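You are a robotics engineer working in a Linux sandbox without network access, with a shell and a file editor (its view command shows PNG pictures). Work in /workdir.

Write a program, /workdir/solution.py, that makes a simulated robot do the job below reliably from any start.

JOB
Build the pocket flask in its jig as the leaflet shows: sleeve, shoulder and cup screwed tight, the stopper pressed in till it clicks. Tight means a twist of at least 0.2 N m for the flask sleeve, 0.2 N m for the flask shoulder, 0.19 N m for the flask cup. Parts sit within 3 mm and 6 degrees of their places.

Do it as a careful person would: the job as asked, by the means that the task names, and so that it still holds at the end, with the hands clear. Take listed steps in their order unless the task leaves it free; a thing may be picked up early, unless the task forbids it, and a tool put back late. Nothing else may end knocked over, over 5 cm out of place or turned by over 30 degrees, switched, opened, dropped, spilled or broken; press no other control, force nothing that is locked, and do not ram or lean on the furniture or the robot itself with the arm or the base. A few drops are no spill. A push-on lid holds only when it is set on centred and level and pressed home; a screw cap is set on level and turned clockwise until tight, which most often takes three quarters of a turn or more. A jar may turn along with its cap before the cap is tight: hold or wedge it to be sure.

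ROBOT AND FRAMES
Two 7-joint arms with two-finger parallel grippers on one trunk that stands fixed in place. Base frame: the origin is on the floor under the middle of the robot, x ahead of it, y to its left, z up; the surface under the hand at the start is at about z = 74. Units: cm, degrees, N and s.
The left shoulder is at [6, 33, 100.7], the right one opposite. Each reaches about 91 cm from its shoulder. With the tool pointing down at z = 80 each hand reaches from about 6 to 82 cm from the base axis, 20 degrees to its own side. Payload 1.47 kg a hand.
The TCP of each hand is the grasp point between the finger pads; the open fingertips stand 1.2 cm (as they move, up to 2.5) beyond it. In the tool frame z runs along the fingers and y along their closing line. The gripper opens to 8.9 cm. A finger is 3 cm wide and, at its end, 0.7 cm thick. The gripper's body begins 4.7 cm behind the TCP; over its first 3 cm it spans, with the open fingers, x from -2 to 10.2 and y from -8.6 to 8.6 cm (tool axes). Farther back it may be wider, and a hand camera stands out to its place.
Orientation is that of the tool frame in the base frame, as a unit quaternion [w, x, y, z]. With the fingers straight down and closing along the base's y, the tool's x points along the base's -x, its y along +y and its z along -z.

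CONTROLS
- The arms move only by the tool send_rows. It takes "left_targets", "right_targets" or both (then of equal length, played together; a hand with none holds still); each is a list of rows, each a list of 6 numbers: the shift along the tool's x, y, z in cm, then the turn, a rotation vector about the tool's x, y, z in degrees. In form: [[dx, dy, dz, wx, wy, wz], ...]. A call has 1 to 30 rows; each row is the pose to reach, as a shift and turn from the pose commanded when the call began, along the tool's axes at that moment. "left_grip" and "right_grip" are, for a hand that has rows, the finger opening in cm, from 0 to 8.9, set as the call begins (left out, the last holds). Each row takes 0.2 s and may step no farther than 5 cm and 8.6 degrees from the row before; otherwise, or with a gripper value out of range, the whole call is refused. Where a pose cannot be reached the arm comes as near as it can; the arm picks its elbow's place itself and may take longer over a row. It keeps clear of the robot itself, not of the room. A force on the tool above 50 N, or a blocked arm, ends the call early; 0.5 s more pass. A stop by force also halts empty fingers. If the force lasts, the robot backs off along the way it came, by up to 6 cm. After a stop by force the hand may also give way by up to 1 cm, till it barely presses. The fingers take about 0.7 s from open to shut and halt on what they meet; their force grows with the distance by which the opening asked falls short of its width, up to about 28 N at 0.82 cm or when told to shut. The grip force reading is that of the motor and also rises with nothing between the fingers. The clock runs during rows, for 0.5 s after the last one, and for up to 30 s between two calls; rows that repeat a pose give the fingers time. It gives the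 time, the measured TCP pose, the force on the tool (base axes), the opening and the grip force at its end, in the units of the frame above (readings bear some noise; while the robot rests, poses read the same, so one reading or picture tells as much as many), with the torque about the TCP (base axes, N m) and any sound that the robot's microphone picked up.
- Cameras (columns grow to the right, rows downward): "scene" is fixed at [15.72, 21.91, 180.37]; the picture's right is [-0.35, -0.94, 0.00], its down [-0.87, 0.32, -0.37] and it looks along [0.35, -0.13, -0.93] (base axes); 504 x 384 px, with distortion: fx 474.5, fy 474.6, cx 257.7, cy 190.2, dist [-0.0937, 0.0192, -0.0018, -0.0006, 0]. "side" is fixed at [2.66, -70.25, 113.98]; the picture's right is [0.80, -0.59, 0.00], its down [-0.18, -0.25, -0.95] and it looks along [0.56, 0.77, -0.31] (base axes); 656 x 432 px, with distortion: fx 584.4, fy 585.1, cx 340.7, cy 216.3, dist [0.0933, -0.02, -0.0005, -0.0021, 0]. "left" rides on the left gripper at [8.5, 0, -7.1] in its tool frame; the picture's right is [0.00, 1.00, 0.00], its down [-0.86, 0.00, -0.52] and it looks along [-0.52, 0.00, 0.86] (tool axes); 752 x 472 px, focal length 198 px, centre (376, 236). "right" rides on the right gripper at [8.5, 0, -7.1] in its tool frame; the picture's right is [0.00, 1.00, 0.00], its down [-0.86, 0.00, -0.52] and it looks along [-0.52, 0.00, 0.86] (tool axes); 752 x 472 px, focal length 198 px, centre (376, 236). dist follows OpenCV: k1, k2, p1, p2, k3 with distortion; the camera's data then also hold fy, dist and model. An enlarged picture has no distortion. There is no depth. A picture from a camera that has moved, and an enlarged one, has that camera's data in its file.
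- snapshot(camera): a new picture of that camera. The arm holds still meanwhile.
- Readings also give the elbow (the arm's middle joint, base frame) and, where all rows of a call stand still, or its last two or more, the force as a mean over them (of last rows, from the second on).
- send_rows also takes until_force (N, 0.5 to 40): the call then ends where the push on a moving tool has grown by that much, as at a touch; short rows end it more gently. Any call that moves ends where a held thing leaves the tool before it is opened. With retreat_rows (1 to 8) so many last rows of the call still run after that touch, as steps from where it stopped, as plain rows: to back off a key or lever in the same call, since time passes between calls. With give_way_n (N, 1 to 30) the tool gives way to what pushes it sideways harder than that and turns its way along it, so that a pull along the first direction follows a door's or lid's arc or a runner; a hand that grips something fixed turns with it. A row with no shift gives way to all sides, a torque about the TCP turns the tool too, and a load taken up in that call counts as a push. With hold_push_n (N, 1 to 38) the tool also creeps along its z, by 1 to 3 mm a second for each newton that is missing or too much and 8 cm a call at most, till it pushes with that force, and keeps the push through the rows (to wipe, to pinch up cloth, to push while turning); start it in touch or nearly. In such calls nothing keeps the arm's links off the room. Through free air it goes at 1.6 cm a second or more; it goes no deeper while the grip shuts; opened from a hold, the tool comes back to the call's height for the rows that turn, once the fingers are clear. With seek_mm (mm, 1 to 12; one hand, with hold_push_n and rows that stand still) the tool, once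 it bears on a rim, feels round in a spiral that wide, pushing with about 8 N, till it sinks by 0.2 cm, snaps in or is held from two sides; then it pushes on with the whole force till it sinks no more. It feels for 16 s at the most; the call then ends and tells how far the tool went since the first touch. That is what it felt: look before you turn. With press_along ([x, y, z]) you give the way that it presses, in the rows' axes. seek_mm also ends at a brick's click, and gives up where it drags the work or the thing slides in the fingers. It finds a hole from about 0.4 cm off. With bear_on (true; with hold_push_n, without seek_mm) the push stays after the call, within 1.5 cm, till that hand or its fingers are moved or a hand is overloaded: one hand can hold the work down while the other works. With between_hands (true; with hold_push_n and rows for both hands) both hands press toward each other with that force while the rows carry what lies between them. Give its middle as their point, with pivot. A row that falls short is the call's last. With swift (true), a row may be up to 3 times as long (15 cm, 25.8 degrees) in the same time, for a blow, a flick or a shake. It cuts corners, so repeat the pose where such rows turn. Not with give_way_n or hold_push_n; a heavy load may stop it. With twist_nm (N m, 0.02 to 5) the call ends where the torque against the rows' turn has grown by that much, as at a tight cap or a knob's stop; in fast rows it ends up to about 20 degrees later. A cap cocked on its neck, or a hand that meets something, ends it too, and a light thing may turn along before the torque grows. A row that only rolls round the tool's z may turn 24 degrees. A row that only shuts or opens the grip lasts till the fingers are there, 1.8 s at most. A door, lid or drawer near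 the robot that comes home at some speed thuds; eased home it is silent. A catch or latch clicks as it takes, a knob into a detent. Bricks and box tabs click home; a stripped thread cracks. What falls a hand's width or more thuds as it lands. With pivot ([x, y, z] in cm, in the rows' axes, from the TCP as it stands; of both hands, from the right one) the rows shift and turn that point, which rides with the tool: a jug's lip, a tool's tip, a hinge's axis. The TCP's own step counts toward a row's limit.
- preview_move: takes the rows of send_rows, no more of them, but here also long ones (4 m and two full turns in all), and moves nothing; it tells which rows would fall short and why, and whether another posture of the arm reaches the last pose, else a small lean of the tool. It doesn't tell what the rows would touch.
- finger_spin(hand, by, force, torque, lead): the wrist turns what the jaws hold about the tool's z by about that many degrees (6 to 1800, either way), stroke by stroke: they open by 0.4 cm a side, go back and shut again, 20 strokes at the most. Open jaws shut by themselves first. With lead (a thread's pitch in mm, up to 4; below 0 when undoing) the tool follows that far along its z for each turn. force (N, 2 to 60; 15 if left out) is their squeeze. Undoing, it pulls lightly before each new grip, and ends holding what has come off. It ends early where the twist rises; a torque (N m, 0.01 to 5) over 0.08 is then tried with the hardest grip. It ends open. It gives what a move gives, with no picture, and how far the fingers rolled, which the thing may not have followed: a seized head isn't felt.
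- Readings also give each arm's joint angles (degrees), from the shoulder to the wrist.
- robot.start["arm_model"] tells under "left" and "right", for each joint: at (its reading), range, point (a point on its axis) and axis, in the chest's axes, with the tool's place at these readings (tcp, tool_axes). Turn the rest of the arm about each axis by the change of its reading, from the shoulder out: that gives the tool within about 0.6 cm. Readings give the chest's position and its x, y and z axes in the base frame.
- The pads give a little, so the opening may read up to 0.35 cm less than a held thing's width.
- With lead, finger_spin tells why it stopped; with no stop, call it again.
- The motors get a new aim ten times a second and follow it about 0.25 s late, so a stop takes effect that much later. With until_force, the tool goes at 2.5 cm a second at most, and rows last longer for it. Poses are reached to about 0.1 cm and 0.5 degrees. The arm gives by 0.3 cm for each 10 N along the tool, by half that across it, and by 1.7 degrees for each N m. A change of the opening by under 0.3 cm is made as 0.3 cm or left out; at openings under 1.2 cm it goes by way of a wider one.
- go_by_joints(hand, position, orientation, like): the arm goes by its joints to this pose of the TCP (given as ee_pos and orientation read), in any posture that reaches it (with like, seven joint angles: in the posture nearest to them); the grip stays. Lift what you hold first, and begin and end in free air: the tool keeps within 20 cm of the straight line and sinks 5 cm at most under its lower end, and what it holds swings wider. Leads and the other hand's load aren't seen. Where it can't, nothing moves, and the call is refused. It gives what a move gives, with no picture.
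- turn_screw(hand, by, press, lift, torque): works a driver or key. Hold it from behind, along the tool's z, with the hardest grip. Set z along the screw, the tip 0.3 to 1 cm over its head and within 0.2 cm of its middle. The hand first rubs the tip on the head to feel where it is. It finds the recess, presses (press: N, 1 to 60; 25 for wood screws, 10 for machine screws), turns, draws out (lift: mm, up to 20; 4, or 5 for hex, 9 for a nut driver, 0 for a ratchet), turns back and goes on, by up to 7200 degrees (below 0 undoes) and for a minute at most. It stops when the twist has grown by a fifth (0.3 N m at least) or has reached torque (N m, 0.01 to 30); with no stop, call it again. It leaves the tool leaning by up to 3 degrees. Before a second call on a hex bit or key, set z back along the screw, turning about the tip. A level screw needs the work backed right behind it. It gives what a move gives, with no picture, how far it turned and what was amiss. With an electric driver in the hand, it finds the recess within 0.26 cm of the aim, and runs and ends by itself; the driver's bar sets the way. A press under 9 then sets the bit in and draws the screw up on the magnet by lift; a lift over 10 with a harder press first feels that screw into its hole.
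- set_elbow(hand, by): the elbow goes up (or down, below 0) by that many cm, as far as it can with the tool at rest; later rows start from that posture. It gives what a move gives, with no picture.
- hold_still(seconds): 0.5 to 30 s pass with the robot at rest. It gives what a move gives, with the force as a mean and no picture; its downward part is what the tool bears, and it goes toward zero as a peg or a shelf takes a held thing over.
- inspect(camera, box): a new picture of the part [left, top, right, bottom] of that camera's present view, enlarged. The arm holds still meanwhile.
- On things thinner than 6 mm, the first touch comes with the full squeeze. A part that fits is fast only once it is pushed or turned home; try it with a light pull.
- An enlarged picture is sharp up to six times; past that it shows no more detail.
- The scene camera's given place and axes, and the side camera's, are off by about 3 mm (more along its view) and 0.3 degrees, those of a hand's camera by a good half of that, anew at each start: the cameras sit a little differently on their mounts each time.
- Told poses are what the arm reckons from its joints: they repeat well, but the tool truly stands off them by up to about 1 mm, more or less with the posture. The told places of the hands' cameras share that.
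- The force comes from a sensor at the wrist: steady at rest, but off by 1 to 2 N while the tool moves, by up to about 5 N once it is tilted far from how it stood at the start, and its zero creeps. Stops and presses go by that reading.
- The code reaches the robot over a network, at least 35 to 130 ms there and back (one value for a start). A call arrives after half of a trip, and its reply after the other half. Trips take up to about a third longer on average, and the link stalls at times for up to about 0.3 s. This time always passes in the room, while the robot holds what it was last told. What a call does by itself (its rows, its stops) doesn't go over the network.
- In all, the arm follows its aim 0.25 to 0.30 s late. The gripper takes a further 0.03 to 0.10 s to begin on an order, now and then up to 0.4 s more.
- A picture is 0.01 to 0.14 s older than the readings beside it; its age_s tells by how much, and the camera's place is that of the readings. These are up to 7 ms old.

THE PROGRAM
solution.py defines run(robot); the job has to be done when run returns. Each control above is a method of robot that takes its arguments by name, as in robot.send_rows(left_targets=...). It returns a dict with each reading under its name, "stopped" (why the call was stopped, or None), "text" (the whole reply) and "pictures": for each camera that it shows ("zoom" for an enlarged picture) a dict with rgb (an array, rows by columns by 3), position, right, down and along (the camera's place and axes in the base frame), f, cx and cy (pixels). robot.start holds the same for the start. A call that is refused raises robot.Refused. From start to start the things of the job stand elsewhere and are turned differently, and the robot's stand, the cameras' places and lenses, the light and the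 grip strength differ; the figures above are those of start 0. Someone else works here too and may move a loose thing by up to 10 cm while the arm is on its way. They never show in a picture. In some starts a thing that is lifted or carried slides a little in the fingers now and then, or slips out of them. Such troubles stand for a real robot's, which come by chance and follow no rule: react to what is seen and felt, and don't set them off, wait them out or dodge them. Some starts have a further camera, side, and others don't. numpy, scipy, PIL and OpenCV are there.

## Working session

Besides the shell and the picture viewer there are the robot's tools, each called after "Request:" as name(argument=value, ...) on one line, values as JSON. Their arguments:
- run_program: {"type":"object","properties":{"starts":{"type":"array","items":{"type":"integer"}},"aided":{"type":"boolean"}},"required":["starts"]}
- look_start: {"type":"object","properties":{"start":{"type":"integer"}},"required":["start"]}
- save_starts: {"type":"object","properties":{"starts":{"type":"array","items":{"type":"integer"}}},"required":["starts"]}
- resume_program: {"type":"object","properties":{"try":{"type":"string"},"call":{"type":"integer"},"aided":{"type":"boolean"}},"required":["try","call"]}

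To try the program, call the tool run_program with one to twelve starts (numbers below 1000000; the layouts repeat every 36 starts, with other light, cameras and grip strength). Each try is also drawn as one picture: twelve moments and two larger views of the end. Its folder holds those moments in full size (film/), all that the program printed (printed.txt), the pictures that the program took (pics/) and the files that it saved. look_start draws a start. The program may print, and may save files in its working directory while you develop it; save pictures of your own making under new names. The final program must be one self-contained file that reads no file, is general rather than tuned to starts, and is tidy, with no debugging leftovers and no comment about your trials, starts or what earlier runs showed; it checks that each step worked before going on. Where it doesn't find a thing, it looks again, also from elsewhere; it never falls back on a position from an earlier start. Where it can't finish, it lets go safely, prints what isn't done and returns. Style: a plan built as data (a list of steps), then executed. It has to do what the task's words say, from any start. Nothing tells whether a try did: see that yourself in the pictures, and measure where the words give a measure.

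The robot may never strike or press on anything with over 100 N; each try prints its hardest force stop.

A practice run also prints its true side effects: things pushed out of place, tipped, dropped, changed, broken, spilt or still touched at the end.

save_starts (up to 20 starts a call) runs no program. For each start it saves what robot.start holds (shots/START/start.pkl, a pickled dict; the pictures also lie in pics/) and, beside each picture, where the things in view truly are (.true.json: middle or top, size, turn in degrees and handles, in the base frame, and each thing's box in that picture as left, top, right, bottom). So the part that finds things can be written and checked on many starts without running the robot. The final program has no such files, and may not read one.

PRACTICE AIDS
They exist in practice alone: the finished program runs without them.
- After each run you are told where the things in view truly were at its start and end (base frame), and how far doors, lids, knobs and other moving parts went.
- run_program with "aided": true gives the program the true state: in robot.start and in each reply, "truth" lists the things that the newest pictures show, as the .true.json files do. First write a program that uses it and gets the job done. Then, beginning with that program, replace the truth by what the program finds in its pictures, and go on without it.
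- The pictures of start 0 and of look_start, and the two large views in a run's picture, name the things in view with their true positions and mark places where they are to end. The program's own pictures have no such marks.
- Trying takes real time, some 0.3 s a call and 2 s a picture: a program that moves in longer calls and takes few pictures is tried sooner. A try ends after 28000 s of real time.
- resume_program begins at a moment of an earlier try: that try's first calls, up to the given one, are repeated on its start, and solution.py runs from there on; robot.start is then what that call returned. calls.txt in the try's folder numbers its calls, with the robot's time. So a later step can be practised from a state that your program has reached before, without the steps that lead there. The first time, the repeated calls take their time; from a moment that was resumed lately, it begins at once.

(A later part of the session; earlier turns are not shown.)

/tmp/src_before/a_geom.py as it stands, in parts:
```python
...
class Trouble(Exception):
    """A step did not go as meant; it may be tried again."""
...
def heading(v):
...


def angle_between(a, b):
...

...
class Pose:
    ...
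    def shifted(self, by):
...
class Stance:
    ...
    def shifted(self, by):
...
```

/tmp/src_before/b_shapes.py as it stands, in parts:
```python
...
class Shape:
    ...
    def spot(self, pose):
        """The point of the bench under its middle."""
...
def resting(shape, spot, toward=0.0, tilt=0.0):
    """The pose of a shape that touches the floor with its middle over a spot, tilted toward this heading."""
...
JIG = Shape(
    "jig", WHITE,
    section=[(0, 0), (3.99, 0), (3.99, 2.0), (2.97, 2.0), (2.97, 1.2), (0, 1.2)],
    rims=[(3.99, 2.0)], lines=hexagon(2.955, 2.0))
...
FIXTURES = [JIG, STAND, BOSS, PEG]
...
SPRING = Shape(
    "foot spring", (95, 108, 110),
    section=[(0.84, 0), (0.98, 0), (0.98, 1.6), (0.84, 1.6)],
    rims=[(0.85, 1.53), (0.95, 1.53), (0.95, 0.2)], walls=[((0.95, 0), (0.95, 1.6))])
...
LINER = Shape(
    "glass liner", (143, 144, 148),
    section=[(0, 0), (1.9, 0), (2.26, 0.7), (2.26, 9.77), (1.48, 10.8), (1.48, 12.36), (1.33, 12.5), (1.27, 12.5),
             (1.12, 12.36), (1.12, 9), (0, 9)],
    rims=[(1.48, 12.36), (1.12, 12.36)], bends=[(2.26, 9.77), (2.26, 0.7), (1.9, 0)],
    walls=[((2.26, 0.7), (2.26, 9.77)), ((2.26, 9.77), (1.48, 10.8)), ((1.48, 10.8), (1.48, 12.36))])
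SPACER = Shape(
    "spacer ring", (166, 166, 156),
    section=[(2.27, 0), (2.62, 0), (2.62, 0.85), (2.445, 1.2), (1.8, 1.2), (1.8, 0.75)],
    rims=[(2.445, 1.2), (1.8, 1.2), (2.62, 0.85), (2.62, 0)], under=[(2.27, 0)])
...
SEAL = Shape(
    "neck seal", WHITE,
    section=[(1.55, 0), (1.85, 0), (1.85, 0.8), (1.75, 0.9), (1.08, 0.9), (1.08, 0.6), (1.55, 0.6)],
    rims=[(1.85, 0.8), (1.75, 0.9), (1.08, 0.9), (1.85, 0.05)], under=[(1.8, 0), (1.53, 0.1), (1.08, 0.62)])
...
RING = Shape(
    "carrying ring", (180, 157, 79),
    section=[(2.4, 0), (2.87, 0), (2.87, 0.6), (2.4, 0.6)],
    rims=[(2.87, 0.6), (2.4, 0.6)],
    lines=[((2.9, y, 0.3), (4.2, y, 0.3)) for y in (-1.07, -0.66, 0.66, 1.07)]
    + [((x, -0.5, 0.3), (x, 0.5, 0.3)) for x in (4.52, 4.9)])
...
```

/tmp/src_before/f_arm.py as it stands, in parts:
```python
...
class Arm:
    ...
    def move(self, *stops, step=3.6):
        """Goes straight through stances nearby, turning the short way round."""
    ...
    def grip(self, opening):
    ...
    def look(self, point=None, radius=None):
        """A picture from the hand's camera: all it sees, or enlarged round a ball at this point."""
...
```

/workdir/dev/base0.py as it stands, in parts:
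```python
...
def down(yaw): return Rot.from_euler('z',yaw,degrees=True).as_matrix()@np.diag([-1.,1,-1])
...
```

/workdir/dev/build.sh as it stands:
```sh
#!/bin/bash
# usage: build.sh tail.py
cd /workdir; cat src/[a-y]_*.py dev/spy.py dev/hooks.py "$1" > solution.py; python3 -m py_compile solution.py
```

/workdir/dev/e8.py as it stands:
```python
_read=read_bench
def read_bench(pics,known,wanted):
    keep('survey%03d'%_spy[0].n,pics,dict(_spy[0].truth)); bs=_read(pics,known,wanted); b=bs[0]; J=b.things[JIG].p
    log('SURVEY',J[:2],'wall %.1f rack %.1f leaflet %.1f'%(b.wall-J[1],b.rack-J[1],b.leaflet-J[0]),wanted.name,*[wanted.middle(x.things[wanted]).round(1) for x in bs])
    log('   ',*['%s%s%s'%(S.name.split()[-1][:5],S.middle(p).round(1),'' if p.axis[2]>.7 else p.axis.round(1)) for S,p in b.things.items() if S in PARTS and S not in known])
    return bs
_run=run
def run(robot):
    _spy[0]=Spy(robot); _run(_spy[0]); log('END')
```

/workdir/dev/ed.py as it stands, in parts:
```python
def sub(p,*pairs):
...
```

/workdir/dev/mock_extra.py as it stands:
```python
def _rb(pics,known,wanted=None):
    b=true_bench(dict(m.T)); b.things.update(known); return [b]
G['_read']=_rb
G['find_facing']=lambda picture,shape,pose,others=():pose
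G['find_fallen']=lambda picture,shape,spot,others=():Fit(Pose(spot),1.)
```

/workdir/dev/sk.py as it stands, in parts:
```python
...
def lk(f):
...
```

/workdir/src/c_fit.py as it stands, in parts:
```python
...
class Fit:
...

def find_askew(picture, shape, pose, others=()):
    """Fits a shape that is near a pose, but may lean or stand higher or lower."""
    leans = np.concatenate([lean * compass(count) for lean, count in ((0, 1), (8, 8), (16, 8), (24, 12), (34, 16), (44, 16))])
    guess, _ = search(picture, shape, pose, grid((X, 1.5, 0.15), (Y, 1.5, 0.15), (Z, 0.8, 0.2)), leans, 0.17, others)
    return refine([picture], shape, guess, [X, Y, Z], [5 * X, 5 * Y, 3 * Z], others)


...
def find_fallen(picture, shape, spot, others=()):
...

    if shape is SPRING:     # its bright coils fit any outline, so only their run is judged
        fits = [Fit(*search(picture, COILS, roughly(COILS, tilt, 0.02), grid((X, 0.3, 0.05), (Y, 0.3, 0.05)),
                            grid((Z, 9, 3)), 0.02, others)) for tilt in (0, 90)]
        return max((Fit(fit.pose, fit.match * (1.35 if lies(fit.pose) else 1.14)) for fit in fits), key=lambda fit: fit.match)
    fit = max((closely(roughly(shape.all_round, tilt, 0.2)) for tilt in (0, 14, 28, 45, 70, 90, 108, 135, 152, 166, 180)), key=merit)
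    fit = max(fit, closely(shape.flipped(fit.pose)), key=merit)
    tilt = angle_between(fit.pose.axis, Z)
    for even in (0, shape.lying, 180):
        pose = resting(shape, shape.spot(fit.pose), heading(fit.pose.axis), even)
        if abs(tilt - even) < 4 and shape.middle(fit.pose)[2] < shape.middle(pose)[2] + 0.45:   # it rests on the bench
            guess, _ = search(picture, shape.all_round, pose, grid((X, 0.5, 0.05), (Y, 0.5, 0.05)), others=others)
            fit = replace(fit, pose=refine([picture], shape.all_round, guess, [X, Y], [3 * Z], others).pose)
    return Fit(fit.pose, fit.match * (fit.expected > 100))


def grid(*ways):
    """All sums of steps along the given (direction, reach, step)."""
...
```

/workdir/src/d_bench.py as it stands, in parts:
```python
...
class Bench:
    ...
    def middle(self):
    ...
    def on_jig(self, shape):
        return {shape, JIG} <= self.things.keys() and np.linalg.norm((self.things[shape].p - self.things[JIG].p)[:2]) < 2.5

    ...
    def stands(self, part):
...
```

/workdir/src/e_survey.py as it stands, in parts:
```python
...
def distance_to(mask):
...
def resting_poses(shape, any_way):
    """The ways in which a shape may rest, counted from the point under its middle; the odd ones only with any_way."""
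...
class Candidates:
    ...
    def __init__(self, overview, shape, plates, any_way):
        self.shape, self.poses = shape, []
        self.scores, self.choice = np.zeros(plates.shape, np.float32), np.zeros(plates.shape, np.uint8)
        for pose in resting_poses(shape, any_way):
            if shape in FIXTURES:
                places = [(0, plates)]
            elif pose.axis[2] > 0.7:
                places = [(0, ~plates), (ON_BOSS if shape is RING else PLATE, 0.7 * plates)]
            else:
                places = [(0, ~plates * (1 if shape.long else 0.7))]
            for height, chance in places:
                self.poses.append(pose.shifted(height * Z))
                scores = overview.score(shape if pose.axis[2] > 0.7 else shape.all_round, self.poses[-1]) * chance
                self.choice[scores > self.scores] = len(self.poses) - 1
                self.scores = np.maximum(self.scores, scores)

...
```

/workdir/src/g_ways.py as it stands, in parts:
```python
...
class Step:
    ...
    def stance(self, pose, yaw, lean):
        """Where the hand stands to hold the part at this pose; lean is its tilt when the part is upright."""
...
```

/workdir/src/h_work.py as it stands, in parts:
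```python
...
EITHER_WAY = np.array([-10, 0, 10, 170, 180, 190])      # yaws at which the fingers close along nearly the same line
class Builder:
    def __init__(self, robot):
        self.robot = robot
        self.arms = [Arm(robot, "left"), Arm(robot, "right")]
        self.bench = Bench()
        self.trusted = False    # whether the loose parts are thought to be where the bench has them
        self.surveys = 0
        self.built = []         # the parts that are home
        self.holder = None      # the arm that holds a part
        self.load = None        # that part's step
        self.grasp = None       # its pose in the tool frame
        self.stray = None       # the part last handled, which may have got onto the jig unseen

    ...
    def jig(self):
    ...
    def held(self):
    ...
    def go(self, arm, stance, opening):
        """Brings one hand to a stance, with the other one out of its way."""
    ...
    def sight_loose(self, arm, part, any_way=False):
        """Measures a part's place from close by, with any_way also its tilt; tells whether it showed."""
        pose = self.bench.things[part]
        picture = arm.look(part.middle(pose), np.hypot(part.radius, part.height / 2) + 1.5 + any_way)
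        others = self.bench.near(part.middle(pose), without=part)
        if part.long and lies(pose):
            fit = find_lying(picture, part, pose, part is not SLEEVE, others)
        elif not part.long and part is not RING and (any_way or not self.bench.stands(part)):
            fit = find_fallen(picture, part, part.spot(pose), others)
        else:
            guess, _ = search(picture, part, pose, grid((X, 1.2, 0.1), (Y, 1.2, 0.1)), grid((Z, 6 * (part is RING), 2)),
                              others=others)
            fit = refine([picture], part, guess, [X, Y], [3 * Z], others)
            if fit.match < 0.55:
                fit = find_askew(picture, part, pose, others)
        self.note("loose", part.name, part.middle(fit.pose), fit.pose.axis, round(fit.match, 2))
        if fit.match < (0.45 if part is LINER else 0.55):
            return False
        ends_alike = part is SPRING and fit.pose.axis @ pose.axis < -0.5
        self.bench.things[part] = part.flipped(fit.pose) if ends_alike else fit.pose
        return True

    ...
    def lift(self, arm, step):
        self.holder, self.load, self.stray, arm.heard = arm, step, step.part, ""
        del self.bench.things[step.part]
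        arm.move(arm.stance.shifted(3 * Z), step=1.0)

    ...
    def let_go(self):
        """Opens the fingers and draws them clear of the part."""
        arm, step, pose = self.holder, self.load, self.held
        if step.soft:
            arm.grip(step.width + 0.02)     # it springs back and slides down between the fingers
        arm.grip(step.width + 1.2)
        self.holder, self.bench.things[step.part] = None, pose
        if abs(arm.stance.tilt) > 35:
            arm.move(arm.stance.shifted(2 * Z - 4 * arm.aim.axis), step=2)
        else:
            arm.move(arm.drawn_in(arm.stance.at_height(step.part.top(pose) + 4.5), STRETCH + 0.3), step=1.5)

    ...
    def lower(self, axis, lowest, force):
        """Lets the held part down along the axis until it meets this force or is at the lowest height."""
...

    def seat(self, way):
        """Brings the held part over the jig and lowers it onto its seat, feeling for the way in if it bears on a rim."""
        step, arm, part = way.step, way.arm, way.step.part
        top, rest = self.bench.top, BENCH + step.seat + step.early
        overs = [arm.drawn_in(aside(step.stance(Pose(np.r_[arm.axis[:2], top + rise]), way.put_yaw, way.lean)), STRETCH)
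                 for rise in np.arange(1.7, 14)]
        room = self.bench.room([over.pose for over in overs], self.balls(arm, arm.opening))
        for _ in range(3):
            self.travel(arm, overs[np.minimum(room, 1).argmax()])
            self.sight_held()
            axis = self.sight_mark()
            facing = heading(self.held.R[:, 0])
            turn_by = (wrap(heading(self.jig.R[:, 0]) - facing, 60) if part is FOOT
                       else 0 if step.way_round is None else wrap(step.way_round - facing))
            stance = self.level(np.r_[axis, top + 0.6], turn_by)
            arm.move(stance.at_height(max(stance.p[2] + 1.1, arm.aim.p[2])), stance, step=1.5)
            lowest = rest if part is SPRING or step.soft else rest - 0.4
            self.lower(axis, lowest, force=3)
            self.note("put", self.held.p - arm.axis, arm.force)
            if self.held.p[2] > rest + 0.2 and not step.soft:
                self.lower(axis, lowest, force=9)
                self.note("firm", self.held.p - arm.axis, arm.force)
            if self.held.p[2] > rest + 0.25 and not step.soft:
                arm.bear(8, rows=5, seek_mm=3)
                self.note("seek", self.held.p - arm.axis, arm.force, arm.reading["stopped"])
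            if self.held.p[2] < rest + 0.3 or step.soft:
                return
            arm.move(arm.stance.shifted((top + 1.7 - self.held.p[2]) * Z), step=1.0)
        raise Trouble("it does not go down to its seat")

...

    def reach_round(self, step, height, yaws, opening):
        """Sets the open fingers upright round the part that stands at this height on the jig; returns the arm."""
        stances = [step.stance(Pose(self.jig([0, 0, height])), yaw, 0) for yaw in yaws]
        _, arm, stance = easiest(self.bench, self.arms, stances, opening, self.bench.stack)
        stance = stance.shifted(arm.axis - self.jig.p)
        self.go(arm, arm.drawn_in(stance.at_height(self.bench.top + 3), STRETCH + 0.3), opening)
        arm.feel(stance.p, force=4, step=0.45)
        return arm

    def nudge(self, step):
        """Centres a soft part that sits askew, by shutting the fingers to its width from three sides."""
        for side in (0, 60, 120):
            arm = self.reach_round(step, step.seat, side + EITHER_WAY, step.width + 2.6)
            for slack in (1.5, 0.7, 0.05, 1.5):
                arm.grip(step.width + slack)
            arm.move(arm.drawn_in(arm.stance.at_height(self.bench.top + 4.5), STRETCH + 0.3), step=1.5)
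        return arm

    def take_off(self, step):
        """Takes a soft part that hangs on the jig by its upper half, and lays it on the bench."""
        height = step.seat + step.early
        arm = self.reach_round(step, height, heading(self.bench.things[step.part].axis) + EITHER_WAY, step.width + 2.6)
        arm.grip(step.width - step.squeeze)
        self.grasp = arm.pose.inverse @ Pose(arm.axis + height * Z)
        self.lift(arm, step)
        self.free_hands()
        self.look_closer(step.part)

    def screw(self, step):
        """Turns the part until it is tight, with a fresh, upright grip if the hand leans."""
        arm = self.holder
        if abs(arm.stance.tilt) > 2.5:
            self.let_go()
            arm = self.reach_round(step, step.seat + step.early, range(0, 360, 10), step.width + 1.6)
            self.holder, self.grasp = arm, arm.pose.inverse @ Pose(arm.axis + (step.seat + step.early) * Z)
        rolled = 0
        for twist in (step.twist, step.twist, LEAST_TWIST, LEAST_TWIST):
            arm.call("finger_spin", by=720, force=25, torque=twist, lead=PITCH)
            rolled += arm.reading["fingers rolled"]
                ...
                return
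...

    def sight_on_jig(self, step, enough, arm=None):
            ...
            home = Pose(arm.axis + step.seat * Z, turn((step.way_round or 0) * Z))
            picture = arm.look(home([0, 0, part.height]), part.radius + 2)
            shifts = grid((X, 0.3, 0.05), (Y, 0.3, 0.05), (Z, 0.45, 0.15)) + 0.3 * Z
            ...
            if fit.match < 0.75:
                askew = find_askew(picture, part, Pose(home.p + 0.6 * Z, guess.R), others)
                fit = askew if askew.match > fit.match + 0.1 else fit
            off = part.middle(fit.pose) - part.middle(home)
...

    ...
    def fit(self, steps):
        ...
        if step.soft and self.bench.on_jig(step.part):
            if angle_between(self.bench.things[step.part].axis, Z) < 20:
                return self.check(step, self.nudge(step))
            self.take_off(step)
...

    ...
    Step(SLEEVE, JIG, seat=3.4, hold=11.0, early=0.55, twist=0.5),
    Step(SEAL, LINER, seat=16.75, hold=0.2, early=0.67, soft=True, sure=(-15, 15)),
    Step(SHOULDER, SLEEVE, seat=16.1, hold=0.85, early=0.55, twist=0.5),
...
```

```bash
cd /workdir/dev; python3 - <<'P'
from ed import *
sub('c_fit.py',
('''def find_askew(picture, shape, pose, others=()):''','''def find_askew(picture, shape, pose, others=(), reach=1.5):'''),
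('''grid((X, 1.5, 0.15), (Y, 1.5, 0.15), (Z, 0.8, 0.2))''','''grid((X, reach, 0.15), (Y, reach, 0.15), (Z, 0.8, 0.2))'''),
('''    for even in (0, shape.lying, 180):
        pose = resting(shape, shape.spot(fit.pose), heading(fit.pose.axis), even)
        if abs(tilt - even) < 4 and shape.middle(fit.pose)[2] < shape.middle(pose)[2] + 0.45:   # it rests on the bench
''','''    aloft = shape.middle(fit.pose)[2] - shape.middle(resting(shape, spot, 0, tilt))[2]
    for even in (0, shape.lying, 180):
        if abs(tilt - even) < 4 and aloft < 0.45:
            pose = resting(shape, shape.spot(fit.pose), heading(fit.pose.axis), even)
'''),
('''    return Fit(fit.pose, fit.match * (fit.expected > 100))''','''    return Fit(fit.pose, fit.match * (fit.expected > 100 and -0.6 < aloft < 1.3))'''))
sub('d_bench.py',('[:2]) < 2.5','[:2]) < 3.5'))
sub('e_survey.py',
('''        for pose in resting_poses(shape, any_way):
            if shape in FIXTURES:''','''        clear = distance_to(plates) > 1     # a plate's edge looks like a short part on its side
        for pose in resting_poses(shape, any_way):
            if shape in FIXTURES:'''),
('''[(0, ~plates * (1 if shape.long else 0.7))]''','''[(0, ~plates if shape.long else 0.7 * clear)]'''))
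sub('h_work.py',
('''        self.stray = None       # the part last''','''        self.handled = set()    # the parts that have been lifted, and so may have fallen
        self.nudges = 0
        self.stray = None       # the part last'''),
('''        elif not part.long and part is not RING and (any_way or not self.bench.stands(part)):''',
'''        elif not part.long and part is not RING and (any_way or part in self.handled or not self.bench.stands(part)):'''),
('''        if fit.match < (0.45 if part is LINER else 0.55):''','''        if fit.match < (0.45 if part is LINER else 0.55) or part.middle(fit.pose)[1] > self.bench.wall - 1.2:'''),
('''        del self.bench.things[step.part]
        arm.move(arm.stance.shifted(3 * Z), step=1.0)''','''        self.handled.add(step.part)
        del self.bench.things[step.part]
        arm.move(arm.stance.shifted(3 * Z), step=1.0)'''),
('''    def seat(self, way):''','''    def hover(self, place):
        """Brings a soft part, which cannot feel its way, to the very place where it is to be let go."""
        for _ in range(7):
            self.lower(place[:2], place[2], force=3)
            miss = self.held.p - place
            self.note("hover", miss)
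            if np.hypot(*miss[:2]) < 0.035 and abs(miss[2]) < 0.07:
                return
        if np.linalg.norm(miss) > 0.2:
            raise Trouble("the hand does not get it over its seat")

    def seat(self, way):'''),
('''            lowest = rest if part is SPRING or step.soft else rest - 0.4
''','''            if step.soft:
                return self.hover(np.r_[axis, rest])
            lowest = rest if part is SPRING else rest - 0.4
'''),
('rest + 0.2 and not step.soft:','rest + 0.2:'),('rest + 0.25 and not step.soft:','rest + 0.25:'),('rest + 0.3 or step.soft:','rest + 0.3:'),
('''    def reach_round(self, step, height, yaws, opening):
        """Sets the open fingers upright round the part that stands at this height on the jig; returns the arm."""
        stances = [step.stance(Pose(self.jig([0, 0, height])), yaw, 0) for yaw in yaws]''','''    def reach_round(self, step, offset, yaws, opening):
        """Sets the open fingers upright round the part that stands at this offset from the jig; returns the arm."""
        stances = [step.stance(Pose(self.jig.p + offset), yaw, 0) for yaw in yaws]'''),
('self.reach_round(step, step.seat, side','self.reach_round(step, step.seat * Z, side'),
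('self.reach_round(step, step.seat + step.early, range','self.reach_round(step, (step.seat + step.early) * Z, range'),
('''        """Takes a soft part that hangs on the jig by its upper half, and lays it on the bench."""
        height = step.seat + step.early
        arm = self.reach_round(step, height, heading(self.bench.things[step.part].axis) + EITHER_WAY, step.width + 2.6)
        arm.grip(step.width - step.squeeze)
        self.grasp = arm.pose.inverse @ Pose(arm.axis + height * Z)
''','''        """Takes a soft part that hangs on the liner's neck, lightly till the fingers are clear of that, and lays it down."""
        offset = step.part.spot(self.bench.things[step.part]) - self.jig.p + step.seat * Z
        arm = self.reach_round(step, offset, heading(offset) + EITHER_WAY, step.width + 1.6)
        self.grasp = arm.pose.inverse @ Pose(arm.axis + offset)
        arm.grip(step.width - 0.62)
        arm.move(arm.stance.shifted(step.early * Z))
        arm.grip(step.width - step.squeeze)
'''),
('''            picture = arm.look(home([0, 0, part.height]), part.radius + 2)''','''            picture = arm.look(home([0, 0, part.height]), part.radius + 2 + 0.6 * step.soft)'''),
('''guess.R), others)
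                fit = askew''','''guess.R), others, 2.7 if step.soft else 1.5)
                fit = askew'''),
('''            if angle_between(self.bench.things[step.part].axis, Z) < 20:
                return''','''            pose, self.nudges = self.bench.things[step.part], self.nudges + 1
            if angle_between(pose.axis, Z) < 20 and np.linalg.norm(step.part.spot(pose) - self.jig.p) < 0.7 and self.nudges % 4:
                return'''),
('Step(SEAL, LINER, seat=16.75, hold=0.2, early=0.67','Step(SEAL, SPACER, seat=16.75, hold=0.2, early=0.7'))
P
cat > s3.py <<'P'
from sk import *
import resource
for pat in ['030_start217/k*_25[35]_*on_jig*','030_start231/k*_2[56]?_*on_jig*','030_start218/k*_31[68]_*on_jig*','029_start196/k*_26[35]_*on_jig*']:
    for f in sorted(glob.glob('/workdir/runs/'+pat)):
        p,items=lk(f); D=dict(items); h=Pose(D[JIG].p+17.35*Z); t=time.time(); a=find_askew(p,SEAL,h,items[1:],2.7)
        print(f[23:26],f.split('/')[-1][5:8],(SEAL.middle(a.pose)).round(1),round(angle_between(a.pose.axis,Z)),round(a.match,2),a.expected,'%.0fs'%(time.time()-t),resource.getrusage(0).ru_maxrss//1024)
P
python3 s3.py
```

```text
217 253 [64.4  4.2 91.3] 19 0.97 233 9s 343
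217 255 [64.3  4.1 91.3] 19 0.91 233 9s 343
231 258 [64.9 -1.8 91.7] 18 0.56 216 10s 345
231 260 [65.  -2.2 90.6] 40 0.66 206 10s 345
231 263 [64.8 -1.8 91.4] 37 0.43 187 10s 345
231 267 [64.9 -1.6 91.9] 16 0.52 216 10s 345
218 316 [66.8 -5.9 91.3] 35 0.45 216 10s 345
218 318 [67.1 -6.4 91.3] 44 0.91 233 10s 345
196 263 [66.3 10.6 92.3] 25 0.52 223 11s 345
196 265 [66.6  7.3 92.6] 13 0.52 225 10s 345
```

```bash
cd /workdir; cat > dev/e14.py <<'P'
# practice only: the seal is first let go off its place
_hover=Builder.hover; _H=[0]
def hover(s,place):
    _H[0]+=1
    if _H[0]==1:
        r=np.random.default_rng(int(abs(s.robot.start['left_ee_pos'][0])*1000)); a=r.uniform(0,6.28); e=r.uniform(.25,.5)
        place=place+e*np.array([np.cos(a),np.sin(a),0]); s.note('MISPLACE',round(e,2))
    return _hover(s,place)
Builder.hover=hover
P
cat dev/e8.py dev/e14.py > /tmp/tail.py; dev/build.sh /tmp/tail.py; cd dev; MK=a timeout 300 python3 mock.py 3 | cut -c1-200; grep -c hover /tmp/mocka/log.txt
```

```text
3 calls 210 rows 1812 swings 14 14s       []
1
```

```bash
cd /workdir; ls; ls runs | tail -5; wc -l solution.py src/*.py; cat dev/e14.py; cat dev/final.sh
```

```text
__pycache__
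dev
m.png
m2.png
m_a.png
pics
runs
shots
show_truth.py
solution.py
src
src_bak_ctx
start0
030_start243
030_start244
030_start245
030_start249
031_start0
  1989 solution.py
   113 src/a_geom.py
   203 src/b_shapes.py
   216 src/c_fit.py
   104 src/d_bench.py
   197 src/e_survey.py
   232 src/f_arm.py
   259 src/g_ways.py
   585 src/h_work.py
  3898 total
# practice only: the seal is first let go off its place
_hover=Builder.hover; _H=[0]
def hover(s,place):
    _H[0]+=1
    if _H[0]==1:
        r=np.random.default_rng(int(abs(s.robot.start['left_ee_pos'][0])*1000)); a=r.uniform(0,6.28); e=r.uniform(.25,.5)
        place=place+e*np.array([np.cos(a),np.sin(a),0]); s.note('MISPLACE',round(e,2))
    return _hover(s,place)
Builder.hover=hover
#!/bin/bash
# the clean program: no notes, no peeks
cd /workdir; python3 - <<'P'
import glob,re
parts=[open(f).read().strip('\n') for f in sorted(glob.glob('/workdir/src/[a-y]_*.py'))]
text='\n\n\n'.join(parts)+'\n'
text=''.join(l for l in text.splitlines(True) if not re.match(r'\s*self\.(note|peek)\(',l))
open('/workdir/solution.py','w').write(text)
P
python3 -m py_compile solution.py; python3 -m pyflakes solution.py 2>/dev/null; wc solution.py
```

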